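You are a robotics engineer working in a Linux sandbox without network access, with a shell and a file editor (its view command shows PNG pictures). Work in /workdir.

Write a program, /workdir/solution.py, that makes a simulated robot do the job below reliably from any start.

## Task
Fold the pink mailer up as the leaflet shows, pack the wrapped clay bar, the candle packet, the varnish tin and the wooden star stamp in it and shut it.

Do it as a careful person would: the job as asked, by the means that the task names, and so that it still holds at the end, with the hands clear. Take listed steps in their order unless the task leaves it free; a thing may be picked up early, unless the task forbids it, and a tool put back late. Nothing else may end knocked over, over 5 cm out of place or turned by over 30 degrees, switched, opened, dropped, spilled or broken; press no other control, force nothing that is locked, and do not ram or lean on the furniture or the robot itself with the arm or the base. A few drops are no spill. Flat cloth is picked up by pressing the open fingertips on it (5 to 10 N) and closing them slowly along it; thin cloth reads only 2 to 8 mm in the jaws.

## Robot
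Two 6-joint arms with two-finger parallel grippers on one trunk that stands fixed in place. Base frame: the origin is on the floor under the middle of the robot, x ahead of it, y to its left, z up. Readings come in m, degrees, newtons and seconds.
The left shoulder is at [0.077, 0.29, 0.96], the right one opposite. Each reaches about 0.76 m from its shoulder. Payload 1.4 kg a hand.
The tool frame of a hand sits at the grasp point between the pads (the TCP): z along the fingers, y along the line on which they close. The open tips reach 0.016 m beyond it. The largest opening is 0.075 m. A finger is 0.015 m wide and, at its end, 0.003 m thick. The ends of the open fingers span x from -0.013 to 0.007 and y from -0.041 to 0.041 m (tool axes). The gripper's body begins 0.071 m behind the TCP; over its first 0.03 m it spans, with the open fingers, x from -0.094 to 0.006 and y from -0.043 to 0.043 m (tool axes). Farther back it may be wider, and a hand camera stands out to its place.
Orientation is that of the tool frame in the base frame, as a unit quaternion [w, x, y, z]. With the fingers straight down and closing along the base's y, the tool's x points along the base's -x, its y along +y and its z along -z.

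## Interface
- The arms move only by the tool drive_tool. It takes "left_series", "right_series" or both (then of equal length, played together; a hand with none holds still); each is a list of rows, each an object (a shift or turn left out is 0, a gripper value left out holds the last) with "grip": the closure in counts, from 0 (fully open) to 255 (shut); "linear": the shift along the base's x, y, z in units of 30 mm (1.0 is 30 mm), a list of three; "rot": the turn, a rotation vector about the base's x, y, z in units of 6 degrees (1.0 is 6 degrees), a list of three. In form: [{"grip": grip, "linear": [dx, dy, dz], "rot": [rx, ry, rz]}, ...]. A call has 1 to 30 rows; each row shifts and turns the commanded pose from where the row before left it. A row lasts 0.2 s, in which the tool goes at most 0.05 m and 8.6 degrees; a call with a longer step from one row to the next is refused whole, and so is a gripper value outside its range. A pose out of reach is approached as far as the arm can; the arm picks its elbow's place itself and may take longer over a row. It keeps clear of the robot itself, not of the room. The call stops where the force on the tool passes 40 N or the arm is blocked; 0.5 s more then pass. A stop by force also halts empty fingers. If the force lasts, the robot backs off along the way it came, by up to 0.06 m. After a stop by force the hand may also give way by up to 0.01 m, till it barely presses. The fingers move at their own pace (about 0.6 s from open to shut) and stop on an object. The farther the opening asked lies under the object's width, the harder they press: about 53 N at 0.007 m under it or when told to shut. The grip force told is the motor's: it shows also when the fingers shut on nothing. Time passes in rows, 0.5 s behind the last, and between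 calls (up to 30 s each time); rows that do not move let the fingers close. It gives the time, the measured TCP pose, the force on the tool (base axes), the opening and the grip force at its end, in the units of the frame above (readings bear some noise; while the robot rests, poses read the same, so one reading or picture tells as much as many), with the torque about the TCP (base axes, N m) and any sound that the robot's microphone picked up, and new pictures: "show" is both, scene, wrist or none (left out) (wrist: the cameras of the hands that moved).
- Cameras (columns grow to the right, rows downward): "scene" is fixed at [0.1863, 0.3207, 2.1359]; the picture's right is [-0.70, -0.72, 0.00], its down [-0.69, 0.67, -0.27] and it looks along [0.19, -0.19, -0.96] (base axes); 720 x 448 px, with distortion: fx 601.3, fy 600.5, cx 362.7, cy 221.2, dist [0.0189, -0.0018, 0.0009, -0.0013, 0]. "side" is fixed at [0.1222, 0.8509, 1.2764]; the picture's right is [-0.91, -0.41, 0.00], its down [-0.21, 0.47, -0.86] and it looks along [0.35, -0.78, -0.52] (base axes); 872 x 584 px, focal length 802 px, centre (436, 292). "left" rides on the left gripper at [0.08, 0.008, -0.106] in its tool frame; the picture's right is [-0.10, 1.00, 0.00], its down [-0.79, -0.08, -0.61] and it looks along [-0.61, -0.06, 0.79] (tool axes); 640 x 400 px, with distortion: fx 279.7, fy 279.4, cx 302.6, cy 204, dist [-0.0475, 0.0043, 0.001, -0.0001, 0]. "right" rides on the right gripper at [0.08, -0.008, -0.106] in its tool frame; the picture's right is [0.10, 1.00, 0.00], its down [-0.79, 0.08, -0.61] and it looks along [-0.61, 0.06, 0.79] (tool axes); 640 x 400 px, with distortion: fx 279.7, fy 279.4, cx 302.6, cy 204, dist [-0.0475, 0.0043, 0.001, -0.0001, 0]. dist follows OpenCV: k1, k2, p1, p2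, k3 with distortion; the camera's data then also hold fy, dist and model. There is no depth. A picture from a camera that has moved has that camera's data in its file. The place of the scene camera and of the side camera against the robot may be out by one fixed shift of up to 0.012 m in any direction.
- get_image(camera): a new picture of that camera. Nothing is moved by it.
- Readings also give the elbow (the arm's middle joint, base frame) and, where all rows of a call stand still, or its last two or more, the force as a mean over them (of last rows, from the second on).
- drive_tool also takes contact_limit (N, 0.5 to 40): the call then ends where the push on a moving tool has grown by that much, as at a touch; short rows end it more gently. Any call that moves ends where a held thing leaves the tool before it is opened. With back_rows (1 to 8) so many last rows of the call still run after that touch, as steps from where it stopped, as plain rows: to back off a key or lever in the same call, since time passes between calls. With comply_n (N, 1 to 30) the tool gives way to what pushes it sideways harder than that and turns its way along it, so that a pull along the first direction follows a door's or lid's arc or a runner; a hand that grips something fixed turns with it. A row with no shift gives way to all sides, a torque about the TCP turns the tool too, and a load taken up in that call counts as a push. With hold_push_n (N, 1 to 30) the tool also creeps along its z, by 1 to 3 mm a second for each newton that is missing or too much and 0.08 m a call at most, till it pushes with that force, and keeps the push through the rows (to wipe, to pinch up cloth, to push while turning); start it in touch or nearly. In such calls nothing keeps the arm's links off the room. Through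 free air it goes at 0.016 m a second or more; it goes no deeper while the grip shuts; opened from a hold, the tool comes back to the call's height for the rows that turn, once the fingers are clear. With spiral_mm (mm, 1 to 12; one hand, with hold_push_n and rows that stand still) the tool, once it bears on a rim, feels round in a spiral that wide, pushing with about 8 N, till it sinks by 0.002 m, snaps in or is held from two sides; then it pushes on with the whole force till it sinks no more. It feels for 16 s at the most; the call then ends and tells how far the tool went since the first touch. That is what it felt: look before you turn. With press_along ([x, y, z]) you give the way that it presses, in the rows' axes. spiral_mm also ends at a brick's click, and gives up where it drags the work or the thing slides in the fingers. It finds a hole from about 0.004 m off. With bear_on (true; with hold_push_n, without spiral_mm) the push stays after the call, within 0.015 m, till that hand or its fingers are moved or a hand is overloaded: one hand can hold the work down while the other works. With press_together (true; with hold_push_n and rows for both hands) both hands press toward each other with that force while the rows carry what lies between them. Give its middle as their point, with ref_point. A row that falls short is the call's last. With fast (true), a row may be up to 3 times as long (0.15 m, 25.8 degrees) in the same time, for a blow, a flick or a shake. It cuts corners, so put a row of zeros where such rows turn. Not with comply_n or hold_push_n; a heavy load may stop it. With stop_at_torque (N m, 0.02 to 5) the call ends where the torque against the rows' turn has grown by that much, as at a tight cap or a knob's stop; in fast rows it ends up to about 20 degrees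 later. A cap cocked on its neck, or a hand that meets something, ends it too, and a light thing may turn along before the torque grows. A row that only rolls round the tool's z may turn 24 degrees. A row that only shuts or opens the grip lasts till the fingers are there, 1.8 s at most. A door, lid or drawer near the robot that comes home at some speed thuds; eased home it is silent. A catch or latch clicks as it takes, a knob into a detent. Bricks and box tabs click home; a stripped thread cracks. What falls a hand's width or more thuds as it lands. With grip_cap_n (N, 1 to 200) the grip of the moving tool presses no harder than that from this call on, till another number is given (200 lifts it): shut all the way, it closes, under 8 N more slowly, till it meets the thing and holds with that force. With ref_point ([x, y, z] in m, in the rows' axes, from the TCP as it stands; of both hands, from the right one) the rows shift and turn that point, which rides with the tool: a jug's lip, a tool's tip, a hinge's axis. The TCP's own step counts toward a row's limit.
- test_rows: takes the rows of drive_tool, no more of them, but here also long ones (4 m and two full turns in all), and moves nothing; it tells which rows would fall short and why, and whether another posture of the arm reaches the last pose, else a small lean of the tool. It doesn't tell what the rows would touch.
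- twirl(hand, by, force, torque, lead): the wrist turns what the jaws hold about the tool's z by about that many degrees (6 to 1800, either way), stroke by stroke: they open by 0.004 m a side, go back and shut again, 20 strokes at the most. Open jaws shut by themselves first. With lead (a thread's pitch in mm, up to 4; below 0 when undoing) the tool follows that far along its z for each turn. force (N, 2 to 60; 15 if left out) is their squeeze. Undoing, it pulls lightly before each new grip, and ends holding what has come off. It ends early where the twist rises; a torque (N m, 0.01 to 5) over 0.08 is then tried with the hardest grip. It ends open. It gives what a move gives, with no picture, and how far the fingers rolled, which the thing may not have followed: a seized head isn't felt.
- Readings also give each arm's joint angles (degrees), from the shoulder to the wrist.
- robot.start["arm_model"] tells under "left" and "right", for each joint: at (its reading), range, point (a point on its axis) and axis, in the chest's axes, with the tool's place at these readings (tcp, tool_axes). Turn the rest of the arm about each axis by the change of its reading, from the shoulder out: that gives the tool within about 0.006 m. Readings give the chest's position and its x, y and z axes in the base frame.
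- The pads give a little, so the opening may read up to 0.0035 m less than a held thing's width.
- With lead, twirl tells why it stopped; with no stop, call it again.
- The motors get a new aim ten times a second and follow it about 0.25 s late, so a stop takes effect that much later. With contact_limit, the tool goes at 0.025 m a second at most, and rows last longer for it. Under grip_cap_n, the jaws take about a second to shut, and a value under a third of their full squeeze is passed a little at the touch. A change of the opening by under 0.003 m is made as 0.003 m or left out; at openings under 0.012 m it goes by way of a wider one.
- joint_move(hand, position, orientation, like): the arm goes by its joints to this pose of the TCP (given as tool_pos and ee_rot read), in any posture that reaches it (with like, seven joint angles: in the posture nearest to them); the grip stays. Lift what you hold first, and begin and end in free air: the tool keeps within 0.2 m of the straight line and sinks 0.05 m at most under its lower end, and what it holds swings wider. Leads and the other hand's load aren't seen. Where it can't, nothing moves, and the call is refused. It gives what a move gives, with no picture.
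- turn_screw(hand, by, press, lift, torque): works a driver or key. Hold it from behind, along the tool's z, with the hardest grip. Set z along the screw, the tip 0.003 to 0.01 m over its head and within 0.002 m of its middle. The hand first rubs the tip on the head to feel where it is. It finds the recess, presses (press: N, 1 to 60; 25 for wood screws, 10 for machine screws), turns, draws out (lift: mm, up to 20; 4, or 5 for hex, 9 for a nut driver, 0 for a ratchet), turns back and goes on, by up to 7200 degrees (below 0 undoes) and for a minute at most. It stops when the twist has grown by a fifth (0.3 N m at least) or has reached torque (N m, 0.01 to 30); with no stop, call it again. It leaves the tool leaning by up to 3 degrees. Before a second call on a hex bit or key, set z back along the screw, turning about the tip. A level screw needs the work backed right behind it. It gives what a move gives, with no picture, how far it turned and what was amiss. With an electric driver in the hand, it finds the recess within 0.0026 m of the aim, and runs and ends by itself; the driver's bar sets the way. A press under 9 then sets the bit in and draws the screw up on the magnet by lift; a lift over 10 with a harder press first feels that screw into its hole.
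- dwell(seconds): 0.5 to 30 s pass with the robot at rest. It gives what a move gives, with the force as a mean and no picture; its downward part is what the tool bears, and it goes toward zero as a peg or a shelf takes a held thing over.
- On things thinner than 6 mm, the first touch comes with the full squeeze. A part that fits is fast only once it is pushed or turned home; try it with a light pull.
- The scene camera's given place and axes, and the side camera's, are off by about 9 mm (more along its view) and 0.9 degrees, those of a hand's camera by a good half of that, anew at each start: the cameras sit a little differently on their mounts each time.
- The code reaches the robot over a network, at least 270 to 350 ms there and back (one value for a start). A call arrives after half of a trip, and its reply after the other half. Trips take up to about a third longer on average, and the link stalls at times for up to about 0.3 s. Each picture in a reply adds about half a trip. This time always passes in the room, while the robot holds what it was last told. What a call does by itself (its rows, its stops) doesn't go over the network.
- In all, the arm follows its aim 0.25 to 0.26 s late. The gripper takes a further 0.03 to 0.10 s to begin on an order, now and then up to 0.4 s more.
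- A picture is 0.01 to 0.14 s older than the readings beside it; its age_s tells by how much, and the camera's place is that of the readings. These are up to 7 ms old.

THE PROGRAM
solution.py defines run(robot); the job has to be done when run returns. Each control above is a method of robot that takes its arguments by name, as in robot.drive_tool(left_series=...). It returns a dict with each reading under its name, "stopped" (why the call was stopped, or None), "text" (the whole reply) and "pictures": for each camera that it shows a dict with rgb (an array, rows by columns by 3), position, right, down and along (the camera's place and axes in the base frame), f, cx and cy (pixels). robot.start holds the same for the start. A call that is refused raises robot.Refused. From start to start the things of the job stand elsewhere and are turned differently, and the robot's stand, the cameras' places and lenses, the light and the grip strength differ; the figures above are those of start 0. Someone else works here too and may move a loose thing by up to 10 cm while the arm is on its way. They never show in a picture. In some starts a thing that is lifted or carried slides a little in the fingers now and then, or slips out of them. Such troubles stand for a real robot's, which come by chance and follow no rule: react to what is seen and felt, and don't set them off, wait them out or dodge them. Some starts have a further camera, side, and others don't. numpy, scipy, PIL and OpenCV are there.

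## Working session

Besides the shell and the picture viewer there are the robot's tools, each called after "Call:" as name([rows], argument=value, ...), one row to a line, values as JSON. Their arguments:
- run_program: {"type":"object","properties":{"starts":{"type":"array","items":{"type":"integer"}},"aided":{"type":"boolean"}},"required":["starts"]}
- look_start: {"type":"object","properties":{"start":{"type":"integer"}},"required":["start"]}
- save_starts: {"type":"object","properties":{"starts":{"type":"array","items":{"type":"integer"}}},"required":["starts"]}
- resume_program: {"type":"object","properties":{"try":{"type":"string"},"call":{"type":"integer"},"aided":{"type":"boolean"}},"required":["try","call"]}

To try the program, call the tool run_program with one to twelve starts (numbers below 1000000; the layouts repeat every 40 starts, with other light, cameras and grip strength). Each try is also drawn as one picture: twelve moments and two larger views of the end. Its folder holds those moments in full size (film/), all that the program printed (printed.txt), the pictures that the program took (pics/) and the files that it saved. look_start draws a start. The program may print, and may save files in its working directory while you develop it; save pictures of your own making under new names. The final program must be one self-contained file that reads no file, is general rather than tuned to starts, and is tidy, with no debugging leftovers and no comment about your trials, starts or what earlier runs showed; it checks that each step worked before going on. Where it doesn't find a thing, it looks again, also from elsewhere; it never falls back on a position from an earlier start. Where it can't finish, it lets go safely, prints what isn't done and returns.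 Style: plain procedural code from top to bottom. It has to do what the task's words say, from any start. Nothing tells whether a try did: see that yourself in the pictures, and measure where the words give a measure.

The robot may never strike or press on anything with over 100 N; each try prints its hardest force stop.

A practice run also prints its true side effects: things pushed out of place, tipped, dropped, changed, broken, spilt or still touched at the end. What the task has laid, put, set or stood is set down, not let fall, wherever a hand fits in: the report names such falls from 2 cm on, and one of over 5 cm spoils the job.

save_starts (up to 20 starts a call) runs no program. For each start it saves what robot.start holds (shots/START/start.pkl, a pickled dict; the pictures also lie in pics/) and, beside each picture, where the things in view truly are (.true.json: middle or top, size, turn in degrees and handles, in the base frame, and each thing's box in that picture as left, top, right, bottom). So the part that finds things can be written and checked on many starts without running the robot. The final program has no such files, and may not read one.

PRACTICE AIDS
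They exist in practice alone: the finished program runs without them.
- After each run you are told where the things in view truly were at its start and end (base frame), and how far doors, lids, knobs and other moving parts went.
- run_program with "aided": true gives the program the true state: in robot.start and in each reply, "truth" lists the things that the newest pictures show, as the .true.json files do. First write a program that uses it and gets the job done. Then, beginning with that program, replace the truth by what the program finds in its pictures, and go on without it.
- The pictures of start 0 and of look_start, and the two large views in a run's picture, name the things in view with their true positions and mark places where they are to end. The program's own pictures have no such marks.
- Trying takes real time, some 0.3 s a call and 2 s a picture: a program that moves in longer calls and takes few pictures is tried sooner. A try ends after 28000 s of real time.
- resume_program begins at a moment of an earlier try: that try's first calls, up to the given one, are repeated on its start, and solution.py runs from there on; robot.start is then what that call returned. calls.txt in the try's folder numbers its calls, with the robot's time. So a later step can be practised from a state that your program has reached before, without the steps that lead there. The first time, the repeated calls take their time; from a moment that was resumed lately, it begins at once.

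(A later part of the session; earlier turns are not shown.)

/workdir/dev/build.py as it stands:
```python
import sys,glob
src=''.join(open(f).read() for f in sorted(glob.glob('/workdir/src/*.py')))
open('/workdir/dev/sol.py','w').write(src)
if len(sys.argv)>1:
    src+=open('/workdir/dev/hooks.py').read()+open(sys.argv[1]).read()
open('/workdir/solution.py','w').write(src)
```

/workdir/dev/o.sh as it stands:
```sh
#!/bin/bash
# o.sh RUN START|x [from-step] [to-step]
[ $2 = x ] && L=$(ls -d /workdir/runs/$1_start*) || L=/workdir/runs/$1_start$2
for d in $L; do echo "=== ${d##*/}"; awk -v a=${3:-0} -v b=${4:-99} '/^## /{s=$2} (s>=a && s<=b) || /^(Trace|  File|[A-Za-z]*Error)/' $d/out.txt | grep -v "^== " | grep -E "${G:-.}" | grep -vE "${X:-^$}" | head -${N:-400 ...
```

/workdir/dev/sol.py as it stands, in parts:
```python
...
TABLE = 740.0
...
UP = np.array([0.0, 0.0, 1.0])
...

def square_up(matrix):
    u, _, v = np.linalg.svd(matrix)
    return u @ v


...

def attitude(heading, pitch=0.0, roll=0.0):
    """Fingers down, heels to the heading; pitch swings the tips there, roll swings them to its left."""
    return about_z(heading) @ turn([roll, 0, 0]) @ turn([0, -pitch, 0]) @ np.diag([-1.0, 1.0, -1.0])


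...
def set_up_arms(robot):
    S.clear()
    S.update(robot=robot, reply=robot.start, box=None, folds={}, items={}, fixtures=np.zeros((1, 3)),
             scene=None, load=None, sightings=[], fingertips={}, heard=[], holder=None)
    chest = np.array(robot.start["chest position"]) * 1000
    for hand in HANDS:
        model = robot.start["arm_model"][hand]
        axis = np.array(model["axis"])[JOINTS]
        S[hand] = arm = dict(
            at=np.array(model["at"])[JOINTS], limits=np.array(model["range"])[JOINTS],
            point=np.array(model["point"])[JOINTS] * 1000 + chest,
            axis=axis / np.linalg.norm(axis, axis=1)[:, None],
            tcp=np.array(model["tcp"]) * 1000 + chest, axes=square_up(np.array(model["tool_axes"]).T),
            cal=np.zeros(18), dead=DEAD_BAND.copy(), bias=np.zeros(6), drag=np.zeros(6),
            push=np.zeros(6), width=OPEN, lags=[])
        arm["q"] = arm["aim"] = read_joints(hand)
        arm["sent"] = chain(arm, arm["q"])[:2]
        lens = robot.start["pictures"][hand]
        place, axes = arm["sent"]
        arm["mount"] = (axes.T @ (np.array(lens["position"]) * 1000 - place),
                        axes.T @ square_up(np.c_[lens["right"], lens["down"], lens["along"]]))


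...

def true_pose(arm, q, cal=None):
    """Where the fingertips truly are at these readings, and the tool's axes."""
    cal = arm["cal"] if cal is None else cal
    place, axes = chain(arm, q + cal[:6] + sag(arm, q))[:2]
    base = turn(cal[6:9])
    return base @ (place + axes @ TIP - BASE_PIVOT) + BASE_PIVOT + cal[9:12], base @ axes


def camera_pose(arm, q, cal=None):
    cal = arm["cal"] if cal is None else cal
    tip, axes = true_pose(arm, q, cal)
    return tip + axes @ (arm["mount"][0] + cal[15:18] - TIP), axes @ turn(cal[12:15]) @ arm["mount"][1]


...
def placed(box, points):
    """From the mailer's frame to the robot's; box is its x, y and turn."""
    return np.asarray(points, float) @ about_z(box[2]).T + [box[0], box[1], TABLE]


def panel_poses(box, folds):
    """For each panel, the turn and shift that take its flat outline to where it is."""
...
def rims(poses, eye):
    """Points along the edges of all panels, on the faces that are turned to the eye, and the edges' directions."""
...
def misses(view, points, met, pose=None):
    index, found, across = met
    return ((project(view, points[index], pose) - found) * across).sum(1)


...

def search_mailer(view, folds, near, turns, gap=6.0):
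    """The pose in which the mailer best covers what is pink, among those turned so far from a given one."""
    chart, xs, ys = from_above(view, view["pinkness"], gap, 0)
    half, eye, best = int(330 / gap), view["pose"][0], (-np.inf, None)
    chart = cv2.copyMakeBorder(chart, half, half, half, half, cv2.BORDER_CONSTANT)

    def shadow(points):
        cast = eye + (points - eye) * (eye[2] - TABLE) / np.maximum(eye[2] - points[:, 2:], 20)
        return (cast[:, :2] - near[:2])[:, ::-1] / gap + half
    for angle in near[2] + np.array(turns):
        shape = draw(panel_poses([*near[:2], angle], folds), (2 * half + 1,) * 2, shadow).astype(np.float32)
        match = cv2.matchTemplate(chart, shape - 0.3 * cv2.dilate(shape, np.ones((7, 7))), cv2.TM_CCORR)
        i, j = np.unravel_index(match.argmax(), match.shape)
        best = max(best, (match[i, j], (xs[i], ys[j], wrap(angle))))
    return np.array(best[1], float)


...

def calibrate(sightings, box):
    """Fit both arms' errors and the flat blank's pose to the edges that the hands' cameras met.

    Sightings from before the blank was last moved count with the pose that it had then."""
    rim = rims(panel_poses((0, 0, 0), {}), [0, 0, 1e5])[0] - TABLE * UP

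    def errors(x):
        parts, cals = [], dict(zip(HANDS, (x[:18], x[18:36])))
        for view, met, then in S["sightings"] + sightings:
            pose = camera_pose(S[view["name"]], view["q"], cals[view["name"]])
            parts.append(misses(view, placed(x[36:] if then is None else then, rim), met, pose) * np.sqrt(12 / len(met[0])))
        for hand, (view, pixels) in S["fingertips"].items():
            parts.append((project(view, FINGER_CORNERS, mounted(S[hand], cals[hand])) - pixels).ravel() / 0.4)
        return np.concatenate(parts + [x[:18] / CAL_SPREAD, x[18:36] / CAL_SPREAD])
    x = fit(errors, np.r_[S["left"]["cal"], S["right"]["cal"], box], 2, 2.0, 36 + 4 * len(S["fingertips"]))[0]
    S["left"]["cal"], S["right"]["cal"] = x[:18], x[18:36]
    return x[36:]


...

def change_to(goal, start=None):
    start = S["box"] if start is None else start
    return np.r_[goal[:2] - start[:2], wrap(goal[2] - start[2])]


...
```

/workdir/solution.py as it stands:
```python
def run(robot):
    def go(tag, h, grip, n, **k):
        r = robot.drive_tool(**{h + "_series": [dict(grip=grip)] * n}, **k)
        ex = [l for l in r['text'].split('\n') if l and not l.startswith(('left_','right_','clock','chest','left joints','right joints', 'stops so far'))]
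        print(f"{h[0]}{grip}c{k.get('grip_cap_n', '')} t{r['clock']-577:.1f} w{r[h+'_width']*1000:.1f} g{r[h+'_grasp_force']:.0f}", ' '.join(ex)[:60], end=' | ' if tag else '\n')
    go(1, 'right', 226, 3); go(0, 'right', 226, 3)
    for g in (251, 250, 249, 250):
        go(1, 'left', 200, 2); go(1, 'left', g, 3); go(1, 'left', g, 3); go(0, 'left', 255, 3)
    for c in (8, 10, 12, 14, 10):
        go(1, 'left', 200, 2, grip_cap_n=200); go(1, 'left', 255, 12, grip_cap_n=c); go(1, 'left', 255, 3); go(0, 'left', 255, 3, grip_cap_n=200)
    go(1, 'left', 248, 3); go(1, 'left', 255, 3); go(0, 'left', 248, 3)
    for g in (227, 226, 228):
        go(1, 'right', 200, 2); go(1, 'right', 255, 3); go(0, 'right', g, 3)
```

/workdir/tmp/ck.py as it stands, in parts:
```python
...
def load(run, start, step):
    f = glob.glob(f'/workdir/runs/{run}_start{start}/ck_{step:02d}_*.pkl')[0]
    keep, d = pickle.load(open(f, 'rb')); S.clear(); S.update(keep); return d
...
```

Call:
resume_program(try="083_start15", call=242)

```text
start 15: the program ran to its end; ended at 665 s after 50 calls; force stops 0; side effects: kit box left front ear is still touched; kit box left back ear is still touched; kit box right side is still touched; kit box right inner is still touched; picture: runs/085_start15/film.png
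truly, at the start (base frame, m): pink mailer middle [0.39, -0.274, 0.741], turned 24.0 degrees; wrapped clay bar middle [0.324, 0.112, 0.749], turned 21.0 degrees; pink mailer inside top [0.388, -0.271, 0.743], turned 24.0 degrees; candle packet middle [0.575, 0.046, 0.749], turned 67.0 degrees; varnish tin middle [0.375, -0.479, 0.749], turned -137.0 degrees; wooden star stamp middle [0.279, -0.484, 0.749], turned -40.0 degrees; pink mailer tuck flap middle [0.289, -0.044, 0.741], turned to -0.0 degrees (shut 90.0, open 0.0); pink mailer lid middle [0.321, -0.118, 0.741], turned to -0.0 degrees (shut 90.0, open 0.0); pink mailer left lid wing middle [0.226, -0.159, 0.741], turned to 0.0 degrees (shut 90.0, open 0.0); pink mailer left wall top middle [0.247, -0.337, 0.741], turned to -0.0 degrees (shut 90.0, open 0.0); pink mailer left outer wall middle [0.277, -0.324, 0.741], turned to -0.0 degrees (shut 90.0, open 0.0); pink mailer left inner wall middle [0.218, -0.35, 0.741], turned to 0.0 degrees (shut 90.0, open 0.0); pink mailer right lid wing middle [0.416, -0.076, 0.741], turned to 0.0 degrees (shut 90.0, open 0.0); pink mailer left back ear middle [0.251, -0.243, 0.741], turned to 0.0 degrees (shut 90.0, open 0.0); pink mailer left front ear middle [0.319, -0.398, 0.741], turned to -0.0 degrees (shut 90.0, open 0.0); pink mailer back wall middle [0.355, -0.195, 0.741], turned to -0.0 degrees (shut 90.0, open 0.0)
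truly, at the end (base frame, m): pink mailer middle [0.427, -0.007, 0.742], turned -91.0 degrees; wrapped clay bar middle [0.386, 0.365, 0.749], turned 57.0 degrees; candle packet middle [0.491, 0.349, 0.749], turned 142.0 degrees; varnish tin middle [0.375, -0.479, 0.749], turned -137.0 degrees; wooden star stamp middle [0.279, -0.484, 0.749], turned -40.0 degrees; pink mailer right inner wall middle [0.426, -0.094, 0.775], turned to 119.5 degrees (shut 90.0, open 0.0); pink mailer right outer wall middle [0.426, -0.1, 0.771], turned to 90.4 degrees (shut 90.0, open 0.0); pink mailer right wall top middle [0.426, -0.096, 0.802], turned to 60.1 degrees (shut 90.0, open 0.0); pink mailer left front ear middle [0.397, 0.083, 0.77], turned to 91.1 degrees (shut 90.0, open 0.0); pink mailer right front ear middle [0.394, -0.096, 0.77], turned to 89.9 degrees (shut 90.0, open 0.0); pink mailer left outer wall middle [0.429, 0.112, 0.758], turned to 33.2 degrees (shut 90.0, open 0.0); pink mailer left back ear middle [0.464, 0.082, 0.773], turned to 90.9 degrees (shut 90.0, open 0.0); pink mailer left wall top middle [0.429, 0.139, 0.776], turned to 1.0 degrees (shut 90.0, open 0.0); pink mailer left inner wall middle [0.43, 0.165, 0.794], turned to 1.0 degrees (shut 90.0, open 0.0); pink mailer front wall middle [0.371, -0.006, 0.771], turned to 90.3 degrees (shut 90.0, open 0.0); pink mailer back wall middle [0.487, -0.008, 0.771], turned to 82.7 degrees (shut 90.0, open 0.0)
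truly, parts that move: pink mailer tuck flap turns from 90 (shut) to 0 (open) degrees: -0 at the start, -0 to -0 on the way, -0 at the end; pink mailer lid turns from 90 (shut) to 0 (open) degrees: -0 at the start, -0 to -0 on the way, -0 at the end; pink mailer left lid wing turns from 90 (shut) to 0 (open) degrees: 0 at the start, 0 to 0 on the way, 0 at the end; pink mailer left wall top turns from 90 (shut) to 0 (open) degrees: -0 at the start, -0 to 1.1 on the way, 1 at the end; pink mailer left outer wall turns from 90 (shut) to 0 (open) degrees: -0 at the start, -0 to 34.5 on the way, 33.2 at the end; pink mailer left inner wall turns from 90 (shut) to 0 (open) degrees: 0 at the start, 0 to 1.2 on the way, 1 at the end; pink mailer right lid wing turns from 90 (shut) to 0 (open) degrees: 0 at the start, 0 to 0 on the way, 0 at the end; pink mailer left back ear turns from 90 (shut) to 0 (open) degrees: 0 at the start, 0 to 94.5 on the way, 90.9 at the end
r226c t1.5 w9.0 g10  | r226c t2.9 w9.0 g10 
l200c t4.9 w16.2 g0 stopped in row 2 (right hand): the held thing left the tool; | l251c t6.6 w2.2 g58  | l251c t8.1 w2.2 g58  | l255c t9.6 w2.2 g58 
l200c t11.1 w16.2 g0  | l250c t12.9 w2.9 g9  | l250c t14.3 w2.9 g9  | l255c t16.0 w2.2 g58 
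l200c t17.2 w16.2 g0  | l249c t19.5 w2.9 g9  | l249c t21.0 w2.9 g9  | l255c t22.5 w2.2 g58 
l200c t24.0 w16.2 g0  | l250c t25.9 w2.9 g9  | l250c t27.3 w2.9 g9  | l255c t28.9 w2.2 g58 
l200c200 t30.3 w16.2 g0  | l255c8 t34.2 w3.0 g10  | l255c t35.6 w3.0 g10  | l255c200 t37.1 w3.0 g10 
l200c200 t38.5 w16.0 g0  | l255c10 t42.4 w2.7 g15  | l255c t43.8 w2.7 g15  | l255c200 t45.2 w2.2 g58 
l200c200 t46.6 w16.2 g0  | l255c12 t50.6 w2.9 g14  | l255c t52.1 w2.9 g14  | l255c200 t53.5 w2.2 g58 
l200c200 t54.9 w16.2 g0  | l255c14 t58.7 w2.9 g14  | l255c t60.1 w2.9 g14  | l255c200 t61.6 w2.2 g58 
l200c200 t63.1 w16.2 g0  | l255c10 t66.8 w2.9 g14  | l255c t68.3 w2.9 g15  | l255c200 t69.7 w2.2 g58 
l248c t71.1 w2.2 g58  | l255c t72.5 w2.2 g58  | l248c t74.0 w2.2 g58 
r200c t75.4 w16.3 g0  | r255c t77.1 w8.2 g58 stopped in row 2 (left hand): the held thing left the tool;  | r227c t79.0 w8.3 g37 
r200c t80.2 w16.6 g1  | r255c t81.8 w8.2 g58  | r226c t83.7 w9.3 g4 
r200c t85.2 w16.3 g0  | r255c t86.8 w8.2 g58  | r228c t88.2 w8.2 g58
```

```bash
cd /workdir; ls runs/083_start3/pics | head -30; cat dev/dry.py; cat dev/mosaic.py; cat tmp/ck.py
```

```text
000_left.json
000_left.png
000_right.json
000_right.png
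000_scene.json
000_scene.png
000_side.json
000_side.png
006_scene.json
006_scene.png
007_scene.json
007_scene.png
008_left.json
008_left.png
009_left.json
009_left.png
011_left.json
011_left.png
012_left.json
012_left.png
014_left.json
014_left.png
015_left.json
015_left.png
017_left.json
017_left.png
018_scene.json
018_scene.png
021_right.json
021_right.png
"""dry run of the whole job on the layouts: perfect robot, true vision; reports setbacks, joint room and gaps"""
import sys, pickle, os, numpy as np, traceback, time, glob, json
os.environ.update(OMP_NUM_THREADS='1', OPENBLAS_NUM_THREADS='1')
G = {'__name__': 'x'}; exec(compile(open('/workdir/dev/sol.py').read(), 'sol.py', 'exec'), G)
np.set_printoptions(precision=1, suppress=True, linewidth=220)
S, HANDS, Setback = G['S'], G['HANDS'], G['Setback']; worst = {}; D = {}
TN={'clay bar':'wrapped clay bar','candle packet':'candle packet','varnish tin':'varnish tin','star stamp':'wooden star stamp'}
def truth(s):
    T={}
    for f in glob.glob(f'/workdir/shots/{s}/pics/*.true.json'):
        d=json.load(open(f)); d=d if isinstance(d,list) else d.get('things',d)
        for t in d: T[t['name']]=t
    return T
def pose(t): return np.array([t['centre'][0]*1000,t['centre'][1]*1000,t['yaw']])
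def mark(k, v, tag=''):
    if v < worst.get(k, (1e9,))[0]: worst[k] = (round(float(v), 1), tag)
def where(n=3):
    return '>'.join([f'{f.name}:{f.lineno}' for f in traceback.extract_stack() if f.filename == 'sol.py' and f.name not in ('move', 'drive', 'send', 'run', 'persist')][-n:])
def local(p): return (np.asarray(p) - [*S['box'][:2], 740]) @ G['about_z'](S['box'][2])
def send(aims, show=None, **options):
    tag = where(2); qs = {h: S[h].get('dry', S[h]['aim']) for h in HANDS}; ws = {h: S[h]['width'] for h in HANDS}
    fix = G['cKDTree'](S['fixtures'])
    items = [n for n in S['items'] if n not in D.get('in', []) and not any(f in where(9) for f in ('park', 'put_in'))]
    its = G['cKDTree'](np.vstack([G['placed'](S['items'][n], G['SPECKLES'][n]) for n in items] + [np.zeros((1, 3))]))
    for k, poses in enumerate(zip(*aims.values())):
        for h, (p, a, w) in zip(aims, poses):
            qs[h] = G['solve'](S[h], p, a, qs[h])[0]; ws[h] = w; S[h]['dry'] = qs[h]; S[h]['sent'] = (p, a)
            room = np.minimum(qs[h] - S[h]['limits'][:, 0], S[h]['limits'][:, 1] - qs[h])
            if room.min() < 3: mark(f'room {tag}', room.min(), f'{h} J{room.argmin()+1}')
        if k % 2: continue
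        b = {h: G['balls'](S[h], qs[h], ws[h]) for h in HANDS}
        g = G['cdist'](b['left'][:, :3], b['right'][:, :3]) - b['left'][:, 3:] - b['right'][:, 3]; i = np.unravel_index(g.argmin(), g.shape)
        if g.min() < 8: mark(f'arms {tag}', g.min(), str(tuple(map(int, i))))
        for h in aims:
            low = b[h][6:][b[h][6:, 2] - b[h][6:, 3] < 925]
            if len(low) and (low[:, 0] - low[:, 3]).min() < 172: mark(f'body {tag}', (low[:, 0] - low[:, 3]).min() - 170, h)
            d = (fix.query(b[h][4:, :3], distance_upper_bound=100)[0] - b[h][4:, 3]).min()
            if d < 12: mark(f'leaflet {tag}', d, h)
            d = (its.query(b[h][4:, :3], distance_upper_bound=100)[0] - b[h][4:, 3]).min()
            if d < 6: mark(f'items {tag}', d, h)
    D['rows'] += len(next(iter(aims.values()))) + 5
    for h in aims:
        t = G['balls'](S[h], S[h]['q'], S[h]['width'])[:-22]
        if (t[:, 2] - t[:, 3]).min() < 742: mark(f'table {tag}', (t[:, 2] - t[:, 3]).min() - 740, h)
_route = G['find_route']
def find_route(hand, goal, width):
    t = time.time(); r = _route(hand, goal, width)
    if r[1] > 8: mark(f'route {where(4)[:-22]}', -r[1], f'{hand} {time.time() - t:.0f}s')
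    return r
_insist = G['insist']
def insist(holds, fault):
    if any(w in fault for w in ('clear way', 'cannot')): _insist(holds, fault)
def survey():
    for hand in HANDS:
        n = 0
        for stance in G['SURVEY']:
            way = G['viewpoint'](hand, G['placed'](S['box'], [0, 40, 0]), *stance)
            if way is not None: n += 1; G['drive'](hand, way)
        if n < 6: mark(f'survey {hand} {where(1)}', n)
        G['stand_aside'](hand)
    S['scene'] = D['view']['pose']
    return [D['view']]
def inspect(hand, *doubtful):
    if not any(True for _ in G['overviews'](hand, G['placed'](S['box'], [0, 30, 40]))): raise Setback('no overview')
def glance(hand, way): G['drive'](hand, way); return True
def look_for(name, views=None):
    if name not in S['items']:
        S['items'][name] = pose(D['T'][TN[name]]) if TN[name] in D['T'] else S['box'] + [0, 400 * (1 if name[0] == 'c' else -1), 0]
def find_blank(): S['box'] = pose(D['T']['pink mailer']); G['find_leaflet'](D['view'], S['box'])
def persist(step, *a):
    t = time.time(); r = D['rows']
    try: step(*a)
    except Setback as e:
        D['fail'] = f'{step.__name__}{a}: {e} ' + '>'.join(f'{f.name}:{f.lineno}' for f in traceback.extract_tb(e.__traceback__)[2:] if f.name not in ('move', 'drive', 'insist', '_insist', 'leg_length', '<genexpr>', '<listcomp>')); raise
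    if VERBOSE: print('  ', step.__name__, a, D['rows'] - r, f'{time.time() - t:.1f}s', S['box'])
    if step.__name__ == 'pack': D.setdefault('in', []).append(a[0])
    if step.__name__ == STOP: raise SystemExit
def counted(name):
    f = G[name]
    def g(*a): D[name] = D.get(name, 0) + 1; return f(*a)
    G[name] = g
_chart = G['chart']
def chart(views, test):
    share, seen = _chart(views, test)
    if test is G['is_table']:
        fill = np.zeros(seen.shape, bool); fill[(D['edge'] + 50) // 5:170, (800 - 540) // 5:(800 + 490) // 5] = True
        share = np.where(fill & (~seen | (G['cv2'].dilate((~seen).astype(np.uint8), np.ones((15, 15))) > 0)), 1, share)
    return share, seen
_table = G['find_table']
def find_table(views, box):
    G['chart'] = _chart; _table(views, box); D['edge'] = int(S['edge']); G['chart'] = chart; _table(views, box); S['edge'] = D['edge']; G['chart'] = _chart
G['find_table'] = find_table
counted('park'); counted('slide_blank')
nothing = lambda *a, **k: None
G.update(send=send, rep=nothing, note=lambda k, *a: a[-1], learn_friction=nothing, anchor=nothing, call=lambda *a, **k: S['reply'], find_route=find_route, insist=insist, survey=survey, inspect=inspect,
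         glance=glance, look_for=look_for, find_blank=find_blank, persist=persist, look=nothing, fixed_views=lambda: [D['view']], find_item=lambda view, name, near, *a: S['items'][name], print=nothing)
_set_up, _read = G['set_up_arms'], G['read_joints']
def set_up_arms(robot):
    G['read_joints'] = _read; _set_up(robot)
    v = G['view_of']('scene', robot.start['pictures']['scene'])
    r = G['fit_camera'](v, pose(D['T']['pink mailer']), (24,16,10,6,3,3), np.array([1,1,1,12,12,12.]))
    if r: v['pose'] = r[0]
    D['view'] = v; G['read_joints'] = lambda h: S[h]['q'].copy()
G.update(set_up_arms=set_up_arms, opening=lambda h: 30.0)
args = sys.argv[1:]; VERBOSE = '-v' in args; STOP = next((a[2:] for a in args if a.startswith('-s')), None)
for s in [int(a) for a in args if a[0] != '-']:
    class R: start = pickle.load(open(f'/workdir/shots/{s}/start.pkl', 'rb'))
    D.clear(); D.update(T=truth(s), rows=0); worst.clear(); t0 = time.time()
    try: G['run'](R)
    except SystemExit: pass
    print(s, 'box', pose(D['T']['pink mailer']).round(), 'edge', S['edge'], 'B', S.get('sideways'), 'A', S['station'][0].round() if 'station' in S else '', 'rows', D['rows'], 'parks', D.get('park', 0), 'slides', D.get('slide_blank', 0), f'{time.time()-t0:.0f}s')
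    if 'fail' in D: print('   FAIL', D['fail'])
    for k, v in worst.items(): print('    ', k, *v)
    sys.stdout.flush()
import sys,cv2,numpy as np
# usage: out cols scale [crop x0,y0,x1,y1 or -] files...
out,cols,sc,crop=sys.argv[1],int(sys.argv[2]),float(sys.argv[3]),sys.argv[4]
ims=[]
for f in sys.argv[5:]:
    im=cv2.imread(f)
    if crop!='-':
        a=[int(x) for x in crop.split(',')]; im=im[a[1]:a[3],a[0]:a[2]]
    im=cv2.resize(im,None,fx=sc,fy=sc,interpolation=cv2.INTER_AREA if sc<1 else cv2.INTER_CUBIC)
    cv2.putText(im,f.split('/')[-1][:-4],(4,16),0,0.55,(0,255,255),1,cv2.LINE_AA); ims.append(im)
H=max(i.shape[0] for i in ims);W=max(i.shape[1] for i in ims)
ims=[cv2.copyMakeBorder(i,0,H-i.shape[0],0,W-i.shape[1],0) for i in ims]
while len(ims)%cols: ims.append(np.zeros_like(ims[0]))
cv2.imwrite(out,np.vstack([np.hstack(ims[i:i+cols]) for i in range(0,len(ims),cols)]))
import sys, pickle, glob
sys.path.insert(0, '/workdir/dev')
from sol import *
import sol
np.set_printoptions(precision=1, suppress=True, linewidth=200)
def load(run, start, step):
    f = glob.glob(f'/workdir/runs/{run}_start{start}/ck_{step:02d}_*.pkl')[0]
    keep, d = pickle.load(open(f, 'rb')); S.clear(); S.update(keep); return d
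def gap(hand, way, names=None):
    q, room = joints_for(S[hand], way['tip'], way['axes'])
    b = balls(S[hand], q, way['width'] if way['width'] is not None else 0)
    poses = panel_poses(S['box'], S['folds'])
    out = {}
    for n in names or PANELS:
        pts = SPECKLES[n] @ poses[n][0].T + poses[n][1]
        d = cdist(b[:, :3], pts).min(1) - b[:, 3]
        out[n] = (round(d.min()), int(d.argmin()))
    return round(room), out
```

```bash
cd /workdir; p=runs/083_start3/pics; python3 dev/mosaic.py tmp/m.png 3 0.62 - $p/007_scene.png $p/008_left.png $p/009_left.png $p/011_left.png $p/012_left.png $p/014_left.png $p/015_left.png $p/017_left.png $p/021_right.png; cat $p/008_left.json | head -c 600
```

```text
{"position": [0.3017, -0.0655, 1.0215], "right": [-0.6685, 0.6957, -0.263], "down": [0.6353, 0.718, 0.2845], "along": [0.3867, 0.0231, -0.9219], "f": 279.7, "cx": 302.6, "cy": 204.0, "fy": 279.4, "dist": [-0.0475, 0.0043, 0.001, -0.0001, 0], "model": "radial", "age_s": 0.042}
```

View /workdir/tmp/m.png

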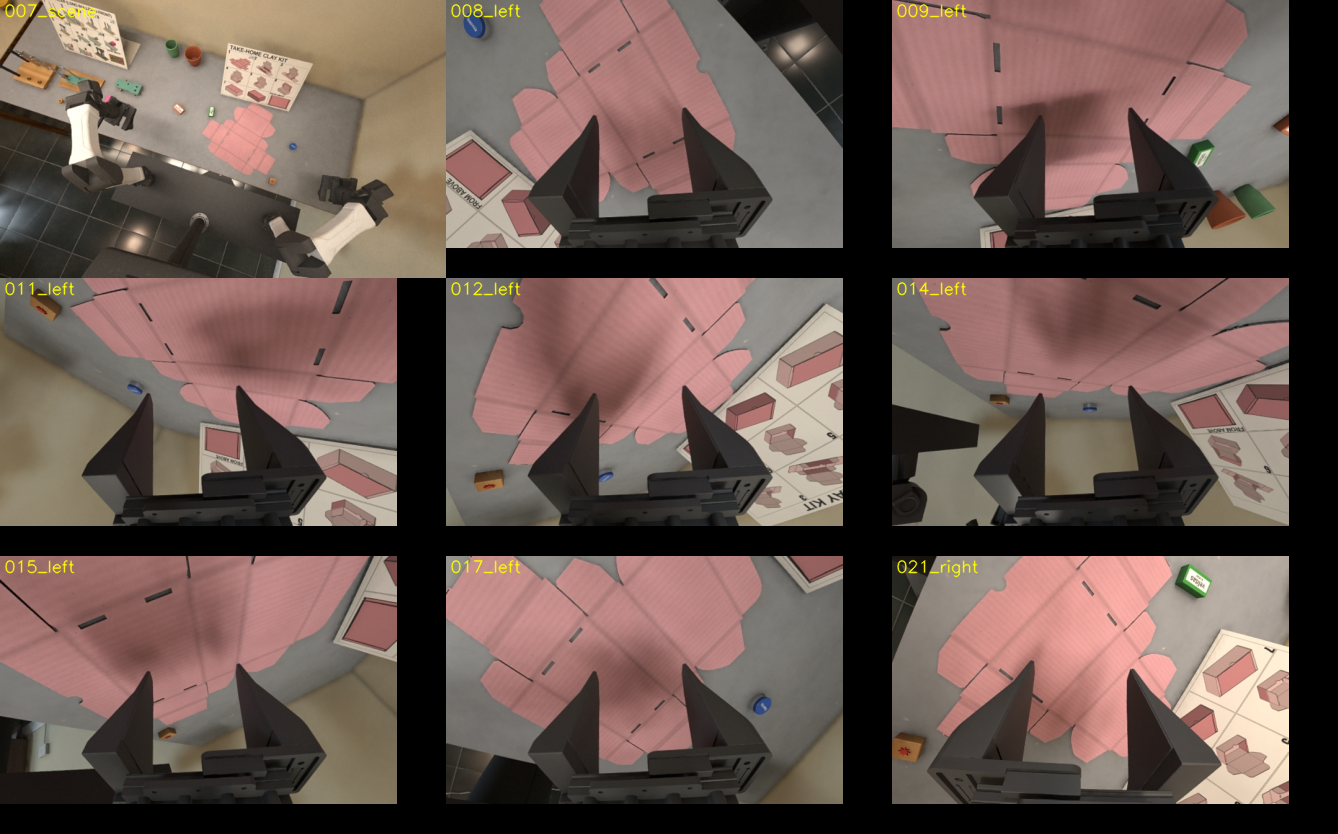

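```bash
cd /workdir; python3 dev/build.py >/dev/null; cat > tmp/replay.py <<'E'
"""offline replay of find_blank + the first survey from a run's pictures"""
import sys, pickle, glob, json, os, numpy as np, cv2
os.environ.update(OMP_NUM_THREADS='1', OPENBLAS_NUM_THREADS='1')
G = {'__name__': 'x'}; exec(compile(open('/workdir/dev/sol.py').read(), 'sol.py', 'exec'), G)
np.set_printoptions(precision=1, suppress=True, linewidth=220)
S, HANDS = G['S'], G['HANDS']
def picture(f):
    d = json.load(open(f[:-4] + '.json')); d['rgb'] = cv2.imread(f)[:, :, ::-1]; return d
def truth(s):
    T={}
    for f in glob.glob(f'/workdir/shots/{s}/pics/*.true.json'):
        d=json.load(open(f)); d=d if isinstance(d,list) else d.get('things',d)
        for t in d: T[t['name']]=t
    t = T['pink mailer']; return np.array([t['centre'][0]*1000,t['centre'][1]*1000,t['yaw']])
_read = G['read_joints']
def replay(run, s, verbose=False):
    class R: start = pickle.load(open(f'/workdir/shots/{s % 40}/start.pkl', 'rb'))
    G['read_joints'] = _read; G['set_up_arms'](R); G['read_joints'] = lambda h: S[h]['q'].copy()
    files = [f for f in sorted(glob.glob(f'/workdir/runs/{run}_start{s}/pics/*.png')) if '/000_' not in f]
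    scenes = [f for f in files if 'scene' in f]; last = scenes[4]; files = [f for f in files if f <= last]
    own = {h: [f for f in files if h in f] for h in HANDS}
    def aside(*hands):
        for h in hands: S[h]['q'] = G['joints_for'](S[h], np.array([260.0, 470.0 * G['SIDE'][h], 980.0]), G['attitude'](-10 * G['SIDE'][h], 15))[0]
    def glance(hand, way):
        p = picture(own[hand].pop(0)); arm = S[hand]
        axes = G['square_up'](np.c_[p['right'], p['down'], p['along']]) @ arm['mount'][1].T
        place = np.array(p['position']) * 1000 - axes @ arm['mount'][0]
        arm['q'] = G['solve'](arm, place, axes, G['joints_for'](dict(arm, cal=np.zeros(18)), place + axes @ G['TIP'], axes)[0])[0]
        return G['view_of'](hand, p)
    def note(kind, sightings):
        rim = G['rims'](G['panel_poses']((0, 0, 0), {}), [0, 0, 1e5])[0] - 740 * G['UP']
        print(s, 'survey', S['box'], 'err', G['change_to'](S['box'], truth(s % 40)), ' '.join(f"{v['name'][0]}{len(m[0])}:{np.sqrt(np.mean(G['misses'](v, G['placed'](b, rim), m, G['camera_pose'](S[v['name']], v['q'])) ** 2)):.1f}" for v, m, b in S['sightings']))
        if verbose: print(S['left']['cal'], '\n', S['right']['cal'])
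    aside(*HANDS)
    G.update(stand_aside=aside, glance=glance, viewpoint=lambda hand, *a: True if own[hand] else None, look=lambda n: G['view_of'](n, picture(scenes.pop(0))), note=note)
    G['find_blank'](); print('first', G['change_to'](S['box'], truth(s % 40)), end=' ')
    return G['survey']()
if __name__ == '__main__':
    if '-v' in sys.argv:
        _fc, _cal = G['fit_camera'], G['calibrate']
        def fc(view, box, reaches, spread):
            r = _fc(view, box, reaches, spread)
            print('  fit', view['name'], box, None if r is None else (len(r[1][0]), r[0][0] - view['pose'][0], G['turn_of'](r[0][1] @ view['pose'][1].T))); return r
        G['fit_camera'] = fc
    for s in sys.argv[2:]:
        if s != '-v':
            try: replay(sys.argv[1], int(s), '-v' in sys.argv)
            except G['Setback'] as e: print(s, 'SETBACK', e)
E
python3 tmp/replay.py 083 3 -v; G=survey W=130 dev/o.sh 083 x 0 0 | grep -v ===
```

```text
first [-3.7 18.1 -0.1]   fit left [ 374.3  -43.9 -104.1] (172, array([ 9.8, 15.3,  7.5]), array([ 3.2,  2.8, -0. ]))
  fit left [ 363.8  -59.  -102. ] (161, array([ -6.8,  11.9, -16.4]), array([4. , 3.4, 0.7]))
  fit left [ 346.5  -83.5 -110.6] None
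  fit left [ 346.5  -83.5 -110.6] None
  fit left [ 346.5  -83.5 -110.6] None
  fit left [ 346.5  -83.5 -110.6] None
  fit left [ 346.5  -83.5 -110.6] (80, array([ -8.2, -10.5,  -0.9]), array([-5.3,  2.2,  1.9]))
  fit right [ 393.4  -86.1 -113.8] (201, array([  9.1, -19. ,  -4.5]), array([ 0.5, -3.8, -6.7]))
  fit right [ 398.5  -76.7 -111. ] (171, array([ 9.5, -5.3,  7.1]), array([-0.2,  3. , -0.3]))
  fit right [ 395.3  -79.2 -109.5] (184, array([-1. ,  2.1, -1.5]), array([-0.4, -0.1,  0.4]))
  fit right [ 393.6  -80.6 -109.3] (178, array([ 1.9, -2.9,  0.1]), array([ 0.2,  0. , -0. ]))
  fit right [ 393.2  -80.4 -109.5] (183, array([ 0.1,  3.1, -0.1]), array([-0.1, -0.1,  0.1]))
  fit right [ 393.3  -80.5 -109.4] (146, array([0.6, 1.9, 0.1]), array([ 0.1,  0. , -0.1]))
  fit right [ 392.8  -80.7 -109.5] (160, array([-1.8,  0.8,  0.7]), array([-0.1, -0.1, -0. ]))
  fit scene [ 394.4  -80.4 -109.2] (313, array([-4. ,  2.8, 17.5]), array([ 0.8, -0.1, -4.9]))
3 survey [ 394.4  -80.4 -109.2] err [ 16.4 -18.4  -5.2] l172:1.1 l161:3.0 l80:2.6 r201:1.2 r171:0.8 r184:0.9 r178:0.7 r183:0.7 r146:0.6 r160:0.8
[ -1.8   4.6  -6.1   2.    0.   -9.6   2.2   3.1   1.5  -5.7   0.9   5.9  -2.5   0.4  -1.1   6.1 -12.   -4. ] 
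 [-3.1 -1.7  0.7 -1.4  0.2 -2.1 -0.3 -0.3 -1.4  5.7 -0.9 -1.9 -0.4  0.3 -0.4 -4.2 -3.3  7.2]
survey [446.2 -7.3 118.1] true [449 -16 117] l145:1.1 l176:0.7 l162:1.3 l128:0.6 l196:0.6 l168:1.1 l137:0.8 r140:0.9 r177:0.8 r196
survey [486 -135.8 87.4] true [493 -138 87] l152:0.8 l145:1.0 l197:1.0 l131:0.9 l184:0.9 l167:1.4 l161:1.4 r144:0.7 r192:0.7 r177:
survey [380.5 125 -172.7] true [384 127 -173] l169:1.0 l110:0.9 l194:1.2 l152:0.6 l201:0.5 l146:1.1 l152:0.7 r149:0.9 r180:0.7 r13
survey [398.2 -268.2 25 ] true [390 -274 24] l183:0.8 l190:0.7 l171:1.0 l172:1.8 l124:1.8 l144:0.4 r146:0.9 r176:0.9 r140:0.7 r116
survey [476.5 35.4 -58.4] true [474 39 -58] l166:1.0 l161:0.6 l202:1.1 l181:0.4 l179:0.4 l159:0.7 l143:0.8 r183:0.8 r195:0.8 r155:
survey [287.2 -53.1 -72.1] true [294 -54 -72] l147:1.0 l126:0.9 l187:0.8 l147:0.7 l161:0.7 l139:0.7 l149:1.0 r179:0.8 r156:0.9 r16
survey [394.6 -80.2 -109.4] true [378 -62 -104] l173:1.2 l160:3.0 l76:2.8 r199:1.3 r173:0.8 r184:1.0 r180:0.9 r183:0.8 r145:0.5 r1
survey [352.2 -173 -5.3] true [361 -179 -6] l178:0.9 l149:1.0 l147:1.1 l157:0.6 l221:0.8 l175:1.7 l156:1.0 r156:1.1 r123:1.1 r146:
survey [402.1 -40.8 62.5] true [410 -37 63] l153:0.6 l142:0.7 l201:0.7 l136:0.5 l172:0.5 l141:0.9 l149:0.7 r134:1.6 r163:1.0 r144:
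survey [389.3 -108.6 22.5] true [388 -106 23] l187:0.9 l144:0.9 l177:1.3 l169:0.5 l210:0.6 l132:1.2 l156:0.6 r146:1.7 r135:1.2 r16
survey [461.6 -37.5 -68.6] true [463 -25 -67] l221:1.0 l216:0.8 l196:0.9 l175:0.5 l179:0.8 l154:0.7 l158:0.9 r177:1.0 r178:0.8 r16
survey [368.4 -90.8 -83.7] true [372 -91 -84] l213:1.3 l160:0.7 l191:0.8 l174:0.7 l168:0.9 l144:1.0 l146:1.0 r167:0.6 r143:0.8 r16
```

```bash
cd /workdir; cat > tmp/r3.py <<'E'
import sys; sys.path.insert(0, 'tmp')
from replay import *
views = []
_fc = G['fit_camera']; ims = []
def fc(view, box, reaches, spread):
    r = _fc(view, box, reaches, spread)
    if view['name'] == 'left':
        im = np.ascontiguousarray(view['rgb'][:, :, ::-1].astype(np.uint8))
        pts = G['rims'](G['panel_poses'](box, {}), view['pose'][0])[0]
        for p in G['project'](view, pts): cv2.circle(im, p.astype(int).tolist(), 1, (255, 0, 0), -1)
        if r:
            for p in G['project'](view, pts, r[0]): cv2.circle(im, p.astype(int).tolist(), 1, (0, 255, 255), -1)
            for p in r[1][1]: cv2.circle(im, p.astype(int).tolist(), 2, (0, 200, 0), -1)
        ims.append(im)
    return r
G['fit_camera'] = fc
replay('083', 3)
cv2.imwrite('tmp/m.png', np.hstack(ims[:2]))
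E
python3 tmp/r3.py
```

```text
first [-3.7 18.1 -0.1] 3 survey [ 394.4  -80.4 -109.2] err [ 16.4 -18.4  -5.2] l172:1.1 l161:3.0 l80:2.6 r201:1.2 r171:0.8 r184:0.9 r178:0.7 r183:0.7 r146:0.6 r160:0.8
```

View /workdir/tmp/m.png

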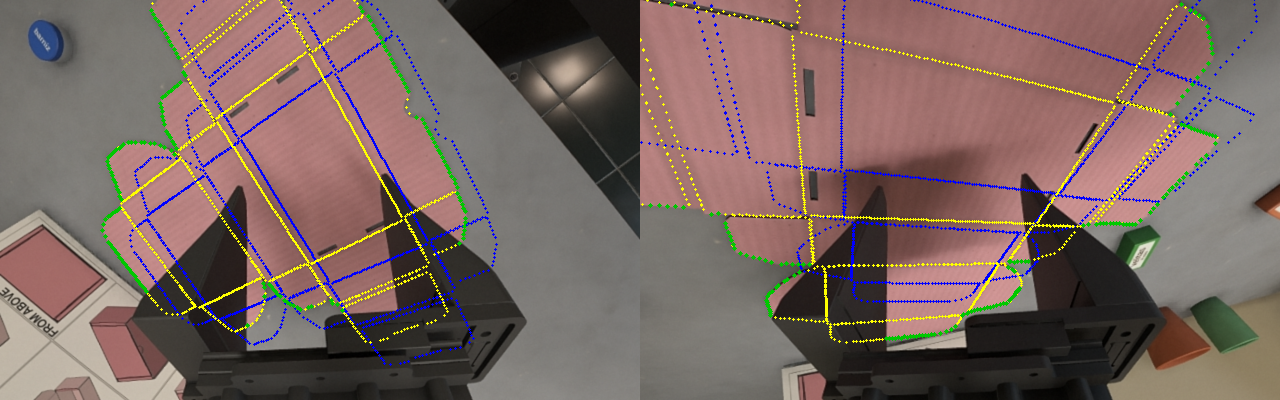

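```bash
cd /workdir; cat > tmp/r4.py <<'E'
import sys; sys.path.insert(0, 'tmp')
from replay import *
views = []
_fc = G['fit_camera']
def fc(view, box, reaches, spread):
    if view['name'] == 'left' and not any(v is view for v in views): views.append(view)
    return _fc(view, box, reaches, spread)
G['fit_camera'] = fc
replay('083', 3)
S['left']['cal'] = np.zeros(18); S['right']['cal'] = np.zeros(18); S['sightings'] = []; box = truth(3); sg = []
for v in views:
    v['pose'] = G['camera_pose'](S['left'], v['q'])
    g = G['search_mailer'](v, {}, box, range(-15, 20, 5))
    r = _fc(v, g, (30, 20, 12, 6, 3, 3), np.array([5,5,5,20,20,20]))
    if r:
        sg.append((v, r[1], None)); R = G['about_z'](box[2] - g[2]); p = G['placed'](box, (r[0][0] - G['placed'](g, [0,0,0])) @ G['about_z'](g[2])); a = R @ r[0][1]
        print(v['q'], len(r[1][0]), p - v['pose'][0], G['turn_of'](a @ v['pose'][1].T))
    else: print(v['q'], None)
rim = G['rims'](G['panel_poses']((0, 0, 0), {}), [0, 0, 1e5])[0] - 740 * G['UP']
for skip in (None, 0, 1):
    S['left']['cal'] = np.zeros(18); b = box
    for _ in range(3): b = G['calibrate']([x for i, x in enumerate(sg) if i != skip], b)
    print(skip, b, S['left']['cal'], ' '.join(f"{np.sqrt(np.mean(G['misses'](v, G['placed'](b, rim), m, G['camera_pose'](S['left'], v['q'])) ** 2)):.1f}" for v, m, _ in sg))
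E
python3 tmp/r4.py; grep -o '"age_s": [0-9.]*' runs/083_start3/pics/0{08,09,11}_left.json; sed -n 5,18p runs/083_start3/calls.txt | tr '\n' ';'
```

```text
first [-3.7 18.1 -0.1] 3 survey [ 394.4  -80.4 -109.2] err [ 16.4 -18.4  -5.2] l172:1.1 l161:3.0 l80:2.6 r201:1.2 r171:0.8 r184:0.9 r178:0.7 r183:0.7 r146:0.6 r160:0.8
[38.3 34.8 85.4 47.5 67.6 87.4] 174 [13.5 -2.4  7.5] [3.1 2.8 0. ]
[ 52.3  72.6  26.2  76.7 101.4  58.1] 158 [-0.1 15.4 -5.7] [6.7 4.4 0.5]
[ 44.   29.3 111.8   0.2  75.6  24.2] 174 [14.2 -1.1 13.2] [1.5 0.2 0.4]
[ 58.9  40.9  87.3  30.7 109.8  -1.1] 186 [ 7.7 16.4  7.1] [3.8 1.6 0.5]
[ 39.9  30.7 110.8  -1.1  64.6 -26.4] None
[ 44.2  33.2 102.5  13.2  76.4 -65.4] 130 [10.6 28.3 -2.7] [2.5 2.2 1. ]
[ 53.9  40.5  80.3  39.3 102.4 -90.2] 161 [16.2 17.9  4.3] [3.4 1.5 0.3]
None [ 370.8  -95.6 -106.7] [  1.2   7.2 -10.2   6.5   0.7  -2.1  -0.2   2.1  -0.    0.    0.   14.6  -0.9   1.3  -0.3   2.   -7.2  -1.7] 2.6 7.3 19.1 3.7 4.7 1.1
0 [ 397.1 -106.1 -102.9] [ -0.9   8.6 -13.5   4.6   0.7   0.2   3.3   3.9   0.3   0.    0.   15.3   0.    0.5   0.6   3.6  -4.2  -0.7] 14.7 6.0 12.8 5.5 6.4 1.9
1 [ 356.7  -66.9 -104.7] [ 0.   0.6 -1.5  5.3  0.1 -0.5 -0.7 -0.4  0.   0.   0.   2.4 -0.3  0.4  0.1  5.2 -5.4 -2.4] 1.5 25.9 22.4 1.0 1.6 0.6
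runs/083_start3/pics/008_left.json:"age_s": 0.042
runs/083_start3/pics/009_left.json:"age_s": 0.027
runs/083_start3/pics/011_left.json:"age_s": 0.028
5 6.6 s get_image;6 7.3 s get_image;7 12.1 s drive_tool;8 15.3 s drive_tool;9 18.4 s drive_tool;10 21.6 s drive_tool;11 24.4 s drive_tool;12 27.1 s drive_tool;13 29.8 s drive_tool;14 30.5 s get_image;15 35.6 s drive_tool;16 39.4 s drive_tool;17 42.7 s drive_tool;18 46.2 s drive_tool;
```

```bash
cd /workdir; cat > tmp/r5.py <<'E'
import sys; sys.path.insert(0, 'tmp')
from ck import *
rim = rims(panel_poses((0, 0, 0), {}), [0, 0, 1e5])[0] - TABLE * UP
rows = []
for d in sorted(glob.glob('runs/083_start*') + glob.glob('runs/074_start*')):
    f = sorted(glob.glob(d + '/ck_0[16]_*.pkl'))
    if not f: continue
    keep, D = pickle.load(open(f[-1], 'rb')); S.clear(); S.update(keep)
    for v, m, b in S['sightings']:
        rows.append((d[5:], v['name'][0], v['q'], np.sqrt(np.mean(misses(v, placed(b, rim), m, camera_pose(S[v['name']], v['q'])) ** 2))))
print(len(rows))
for r in sorted(rows, key=lambda r: r[2][2])[:16]: print(r[0], r[1], r[2], round(r[3], 1))
print()
for r in sorted(rows, key=lambda r: -r[3])[:10]: print(r[0], r[1], r[2], round(r[3], 1))
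print(S['left']['limits'].T)
E
python3 tmp/r5.py
```

```text
539
083_start15 l [ 67.6  76.8  20.6  61.5 109.2  -7. ] 1.7
074_start12 l [ 49.4  70.7  26.2  66.2 102.2 -93.9] 1.3
083_start3 l [ 52.3  72.5  26.6  76.5 101.3  58.2] 3.0
074_start9 l [ 51.8  70.   30.4  83.  101.5  61.2] 0.8
074_start13 l [ 47.7  71.9  31.8  62.3 109.8  -8.4] 0.7
083_start2 l [ 36.   69.3  34.9  81.1 100.5  63.7] 0.8
083_start10 r [ 46.1  66.5  38.8  82.2 102.   60.5] 1.3
083_start11 l [ 52.1  63.9  39.   60.2 104.2 -98.6] 1.3
083_start7 l [ 45.1  66.7  39.2  83.  101.5  59.6] 0.7
074_start22 r [ 44.8  65.7  41.3  81.4 101.2  66.3] 0.9
083_start11 l [ 55.1  63.5  43.   76.  102.6  59.7] 1.1
083_start15 l [ 63.8  60.9  43.4  58.5 102.9 -95.5] 0.6
083_start2 r [33.6 57.8 43.5 65.  67.7 89. ] 0.9
083_start11 l [ 49.4  63.8  43.9  74.7 103.   62.4] 0.8
083_start14 r [ 49.1  63.8  44.2  78.3 101.4  65.3] 0.6
083_start7 l [ 42.1  63.8  44.4  79.  101.8  63. ] 0.9

083_start3 l [ 52.3  72.5  26.6  76.5 101.3  58.2] 3.0
083_start3 l [ 53.8  40.6  80.   39.5 102.5 -90.2] 2.8
074_start1 r [ 34.4  26.3 119.4   0.7  74.5  15.9] 2.1
083_start15 l [ 55.8  57.6  59.6  33.3  77.6 -67.7] 2.0
074_start13 r [ 28.3  34.9  90.9  37.2 103.6 -91.4] 2.0
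083_start6 r [ 26.3  11.8 118.8  38.4  67.   84.9] 1.9
074_start5 l [ 29.2  32.1 107.9  18.4  75.6 -74.3] 1.8
083_start15 l [ 67.6  76.8  20.6  61.5 109.2  -7. ] 1.7
083_start10 l [ 29.8  24.8 121.1   0.2  74.9  17.3] 1.7
083_start32 l [ 51.4  37.5  95.4  15.8  77.8 -74.6] 1.7
[[-148.  -88.    2.  -88.    2. -118.]
 [ 173.  118.  175.   88.  178.  118.]]
```

```bash
cd /workdir; cat > tmp/r6.py <<'E'
import sys; sys.path.insert(0, 'tmp')
import replay as R
from replay import *
real = G['viewpoint']
_vo = G['view_of']; goal = [None]
src = open('tmp/replay.py').read()
def run(s):
    def vo(name, p):
        if name == 'left' and goal[0] is not None: print(S['left']['q'], 'short', goal[0] - S['left']['q'], p['age_s'], 'tip', G['true_pose'](S['left'], S['left']['q'])[0])
        return _vo(name, p)
    G['view_of'] = vo
    _survey = G['survey']
    def survey():
        def vp(hand, *a):
            w = real(hand, *a)
            goal[0] = w and G['joints_for'](S[hand], w['tip'], w['axes'])[0]
            return w
        G['viewpoint'] = vp
        return _survey()
    G['survey'] = survey
    try: replay('083', s)
    except Exception as e: print(e)
    G['survey'] = _survey
run(3)
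E
python3 tmp/r6.py; cat runs/083_start3/pics/009_left.json; echo; cat runs/083_start3/pics/011_left.json
```

```text
first [-3.7 18.1 -0.1] [38.3 34.8 85.4 47.5 67.6 87.4] short [-1.5 -8.4 12.4 -3.9 -0.3 -0.8] 0.042 tip [347.7 -67.4 875.9]
[ 52.3  72.6  26.2  76.7 101.4  58.1] short [-11.5 -43.6  88.4 -76.7 -25.2 -42.5] 0.027 tip [367.  -96.6 795.9]
[ 44.   29.3 111.8   0.2  75.6  24.2] short [ -4.    1.5  -1.3  -1.4 -11.3 -50.8] 0.028 tip [342.5 -53.7 795.2]
[ 58.9  40.9  87.3  30.7 109.8  -1.1] short [-14.6  -7.2  14.6 -18.8 -33.5 -64.4] 0.037 tip [346.8 -46.4 795.4]
the left camera does not find the blank
{"position": [0.2742, -0.1193, 0.9027], "right": [-0.0178, 0.9983, 0.0568], "down": [0.6502, -0.0316, 0.7591], "along": [0.7595, 0.0504, -0.6485], "f": 279.7, "cx": 302.6, "cy": 204.0, "fy": 279.4, "dist": [-0.0475, 0.0043, 0.001, -0.0001, 0], "model": "radial", "age_s": 0.027}
{"position": [0.2617, 0.0267, 0.8699], "right": [0.5636, 0.7315, -0.3839], "down": [0.4575, 0.1106, 0.8823], "along": [0.6878, -0.6728, -0.2724], "f": 279.7, "cx": 302.6, "cy": 204.0, "fy": 279.4, "dist": [-0.0475, 0.0043, 0.001, -0.0001, 0], "model": "radial", "age_s": 0.028}
```

```bash
cd /workdir; sed -i "s/for h in hands: S\[h\]\['q'\] = G/for h in hands: S[h]['aim'] = S[h]['q'] = G/" tmp/replay.py; python3 tmp/r6.py
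```

```text
first [-3.7 18.1 -0.1] [38.3 34.8 85.4 47.5 67.6 87.4] short [-0.1 -0.5 -0.1  0.  -0.   0.7] 0.042 tip [347.7 -67.4 875.9]
[ 52.3  72.6  26.2  76.7 101.4  58.1] short [ 0.2  0.1 -0.1  4.5 -0.1  0.2] 0.027 tip [367.  -96.6 795.9]
[ 44.   29.3 111.8   0.2  75.6  24.2] short [-0.2  0.1 -0.1 -0.2 -0.  -0.6] 0.028 tip [342.5 -53.7 795.2]
[ 58.9  40.9  87.3  30.7 109.8  -1.1] short [-0.1  0.   0.4 -3.8  0.1 -0.4] 0.037 tip [346.8 -46.4 795.4]
[ 39.9  30.7 110.8  -1.1  64.6 -26.4] short [ 0.1  0.1 -0.4 -0.1 -0.3 -0.2] 0.02 tip [377.7 -39.5 793.1]
[ 44.2  33.2 102.5  13.2  76.4 -65.4] short [ 0.1  0.5 -0.7 -1.3 -0.1 -0.1] 0.017 tip [400.5 -34.2 792.8]
[ 53.9  40.5  80.3  39.3 102.4 -90.2] short [-0.1  0.3 -0.4 -1.2  0.3 -0.3] 0.037 tip [419.  -54.3 838.7]
3 survey [ 394.4  -80.4 -109.2] err [ 16.4 -18.4  -5.2] l172:1.1 l161:3.0 l80:2.6 r201:1.2 r171:0.8 r184:0.9 r178:0.7 r183:0.7 r146:0.6 r160:0.8
```

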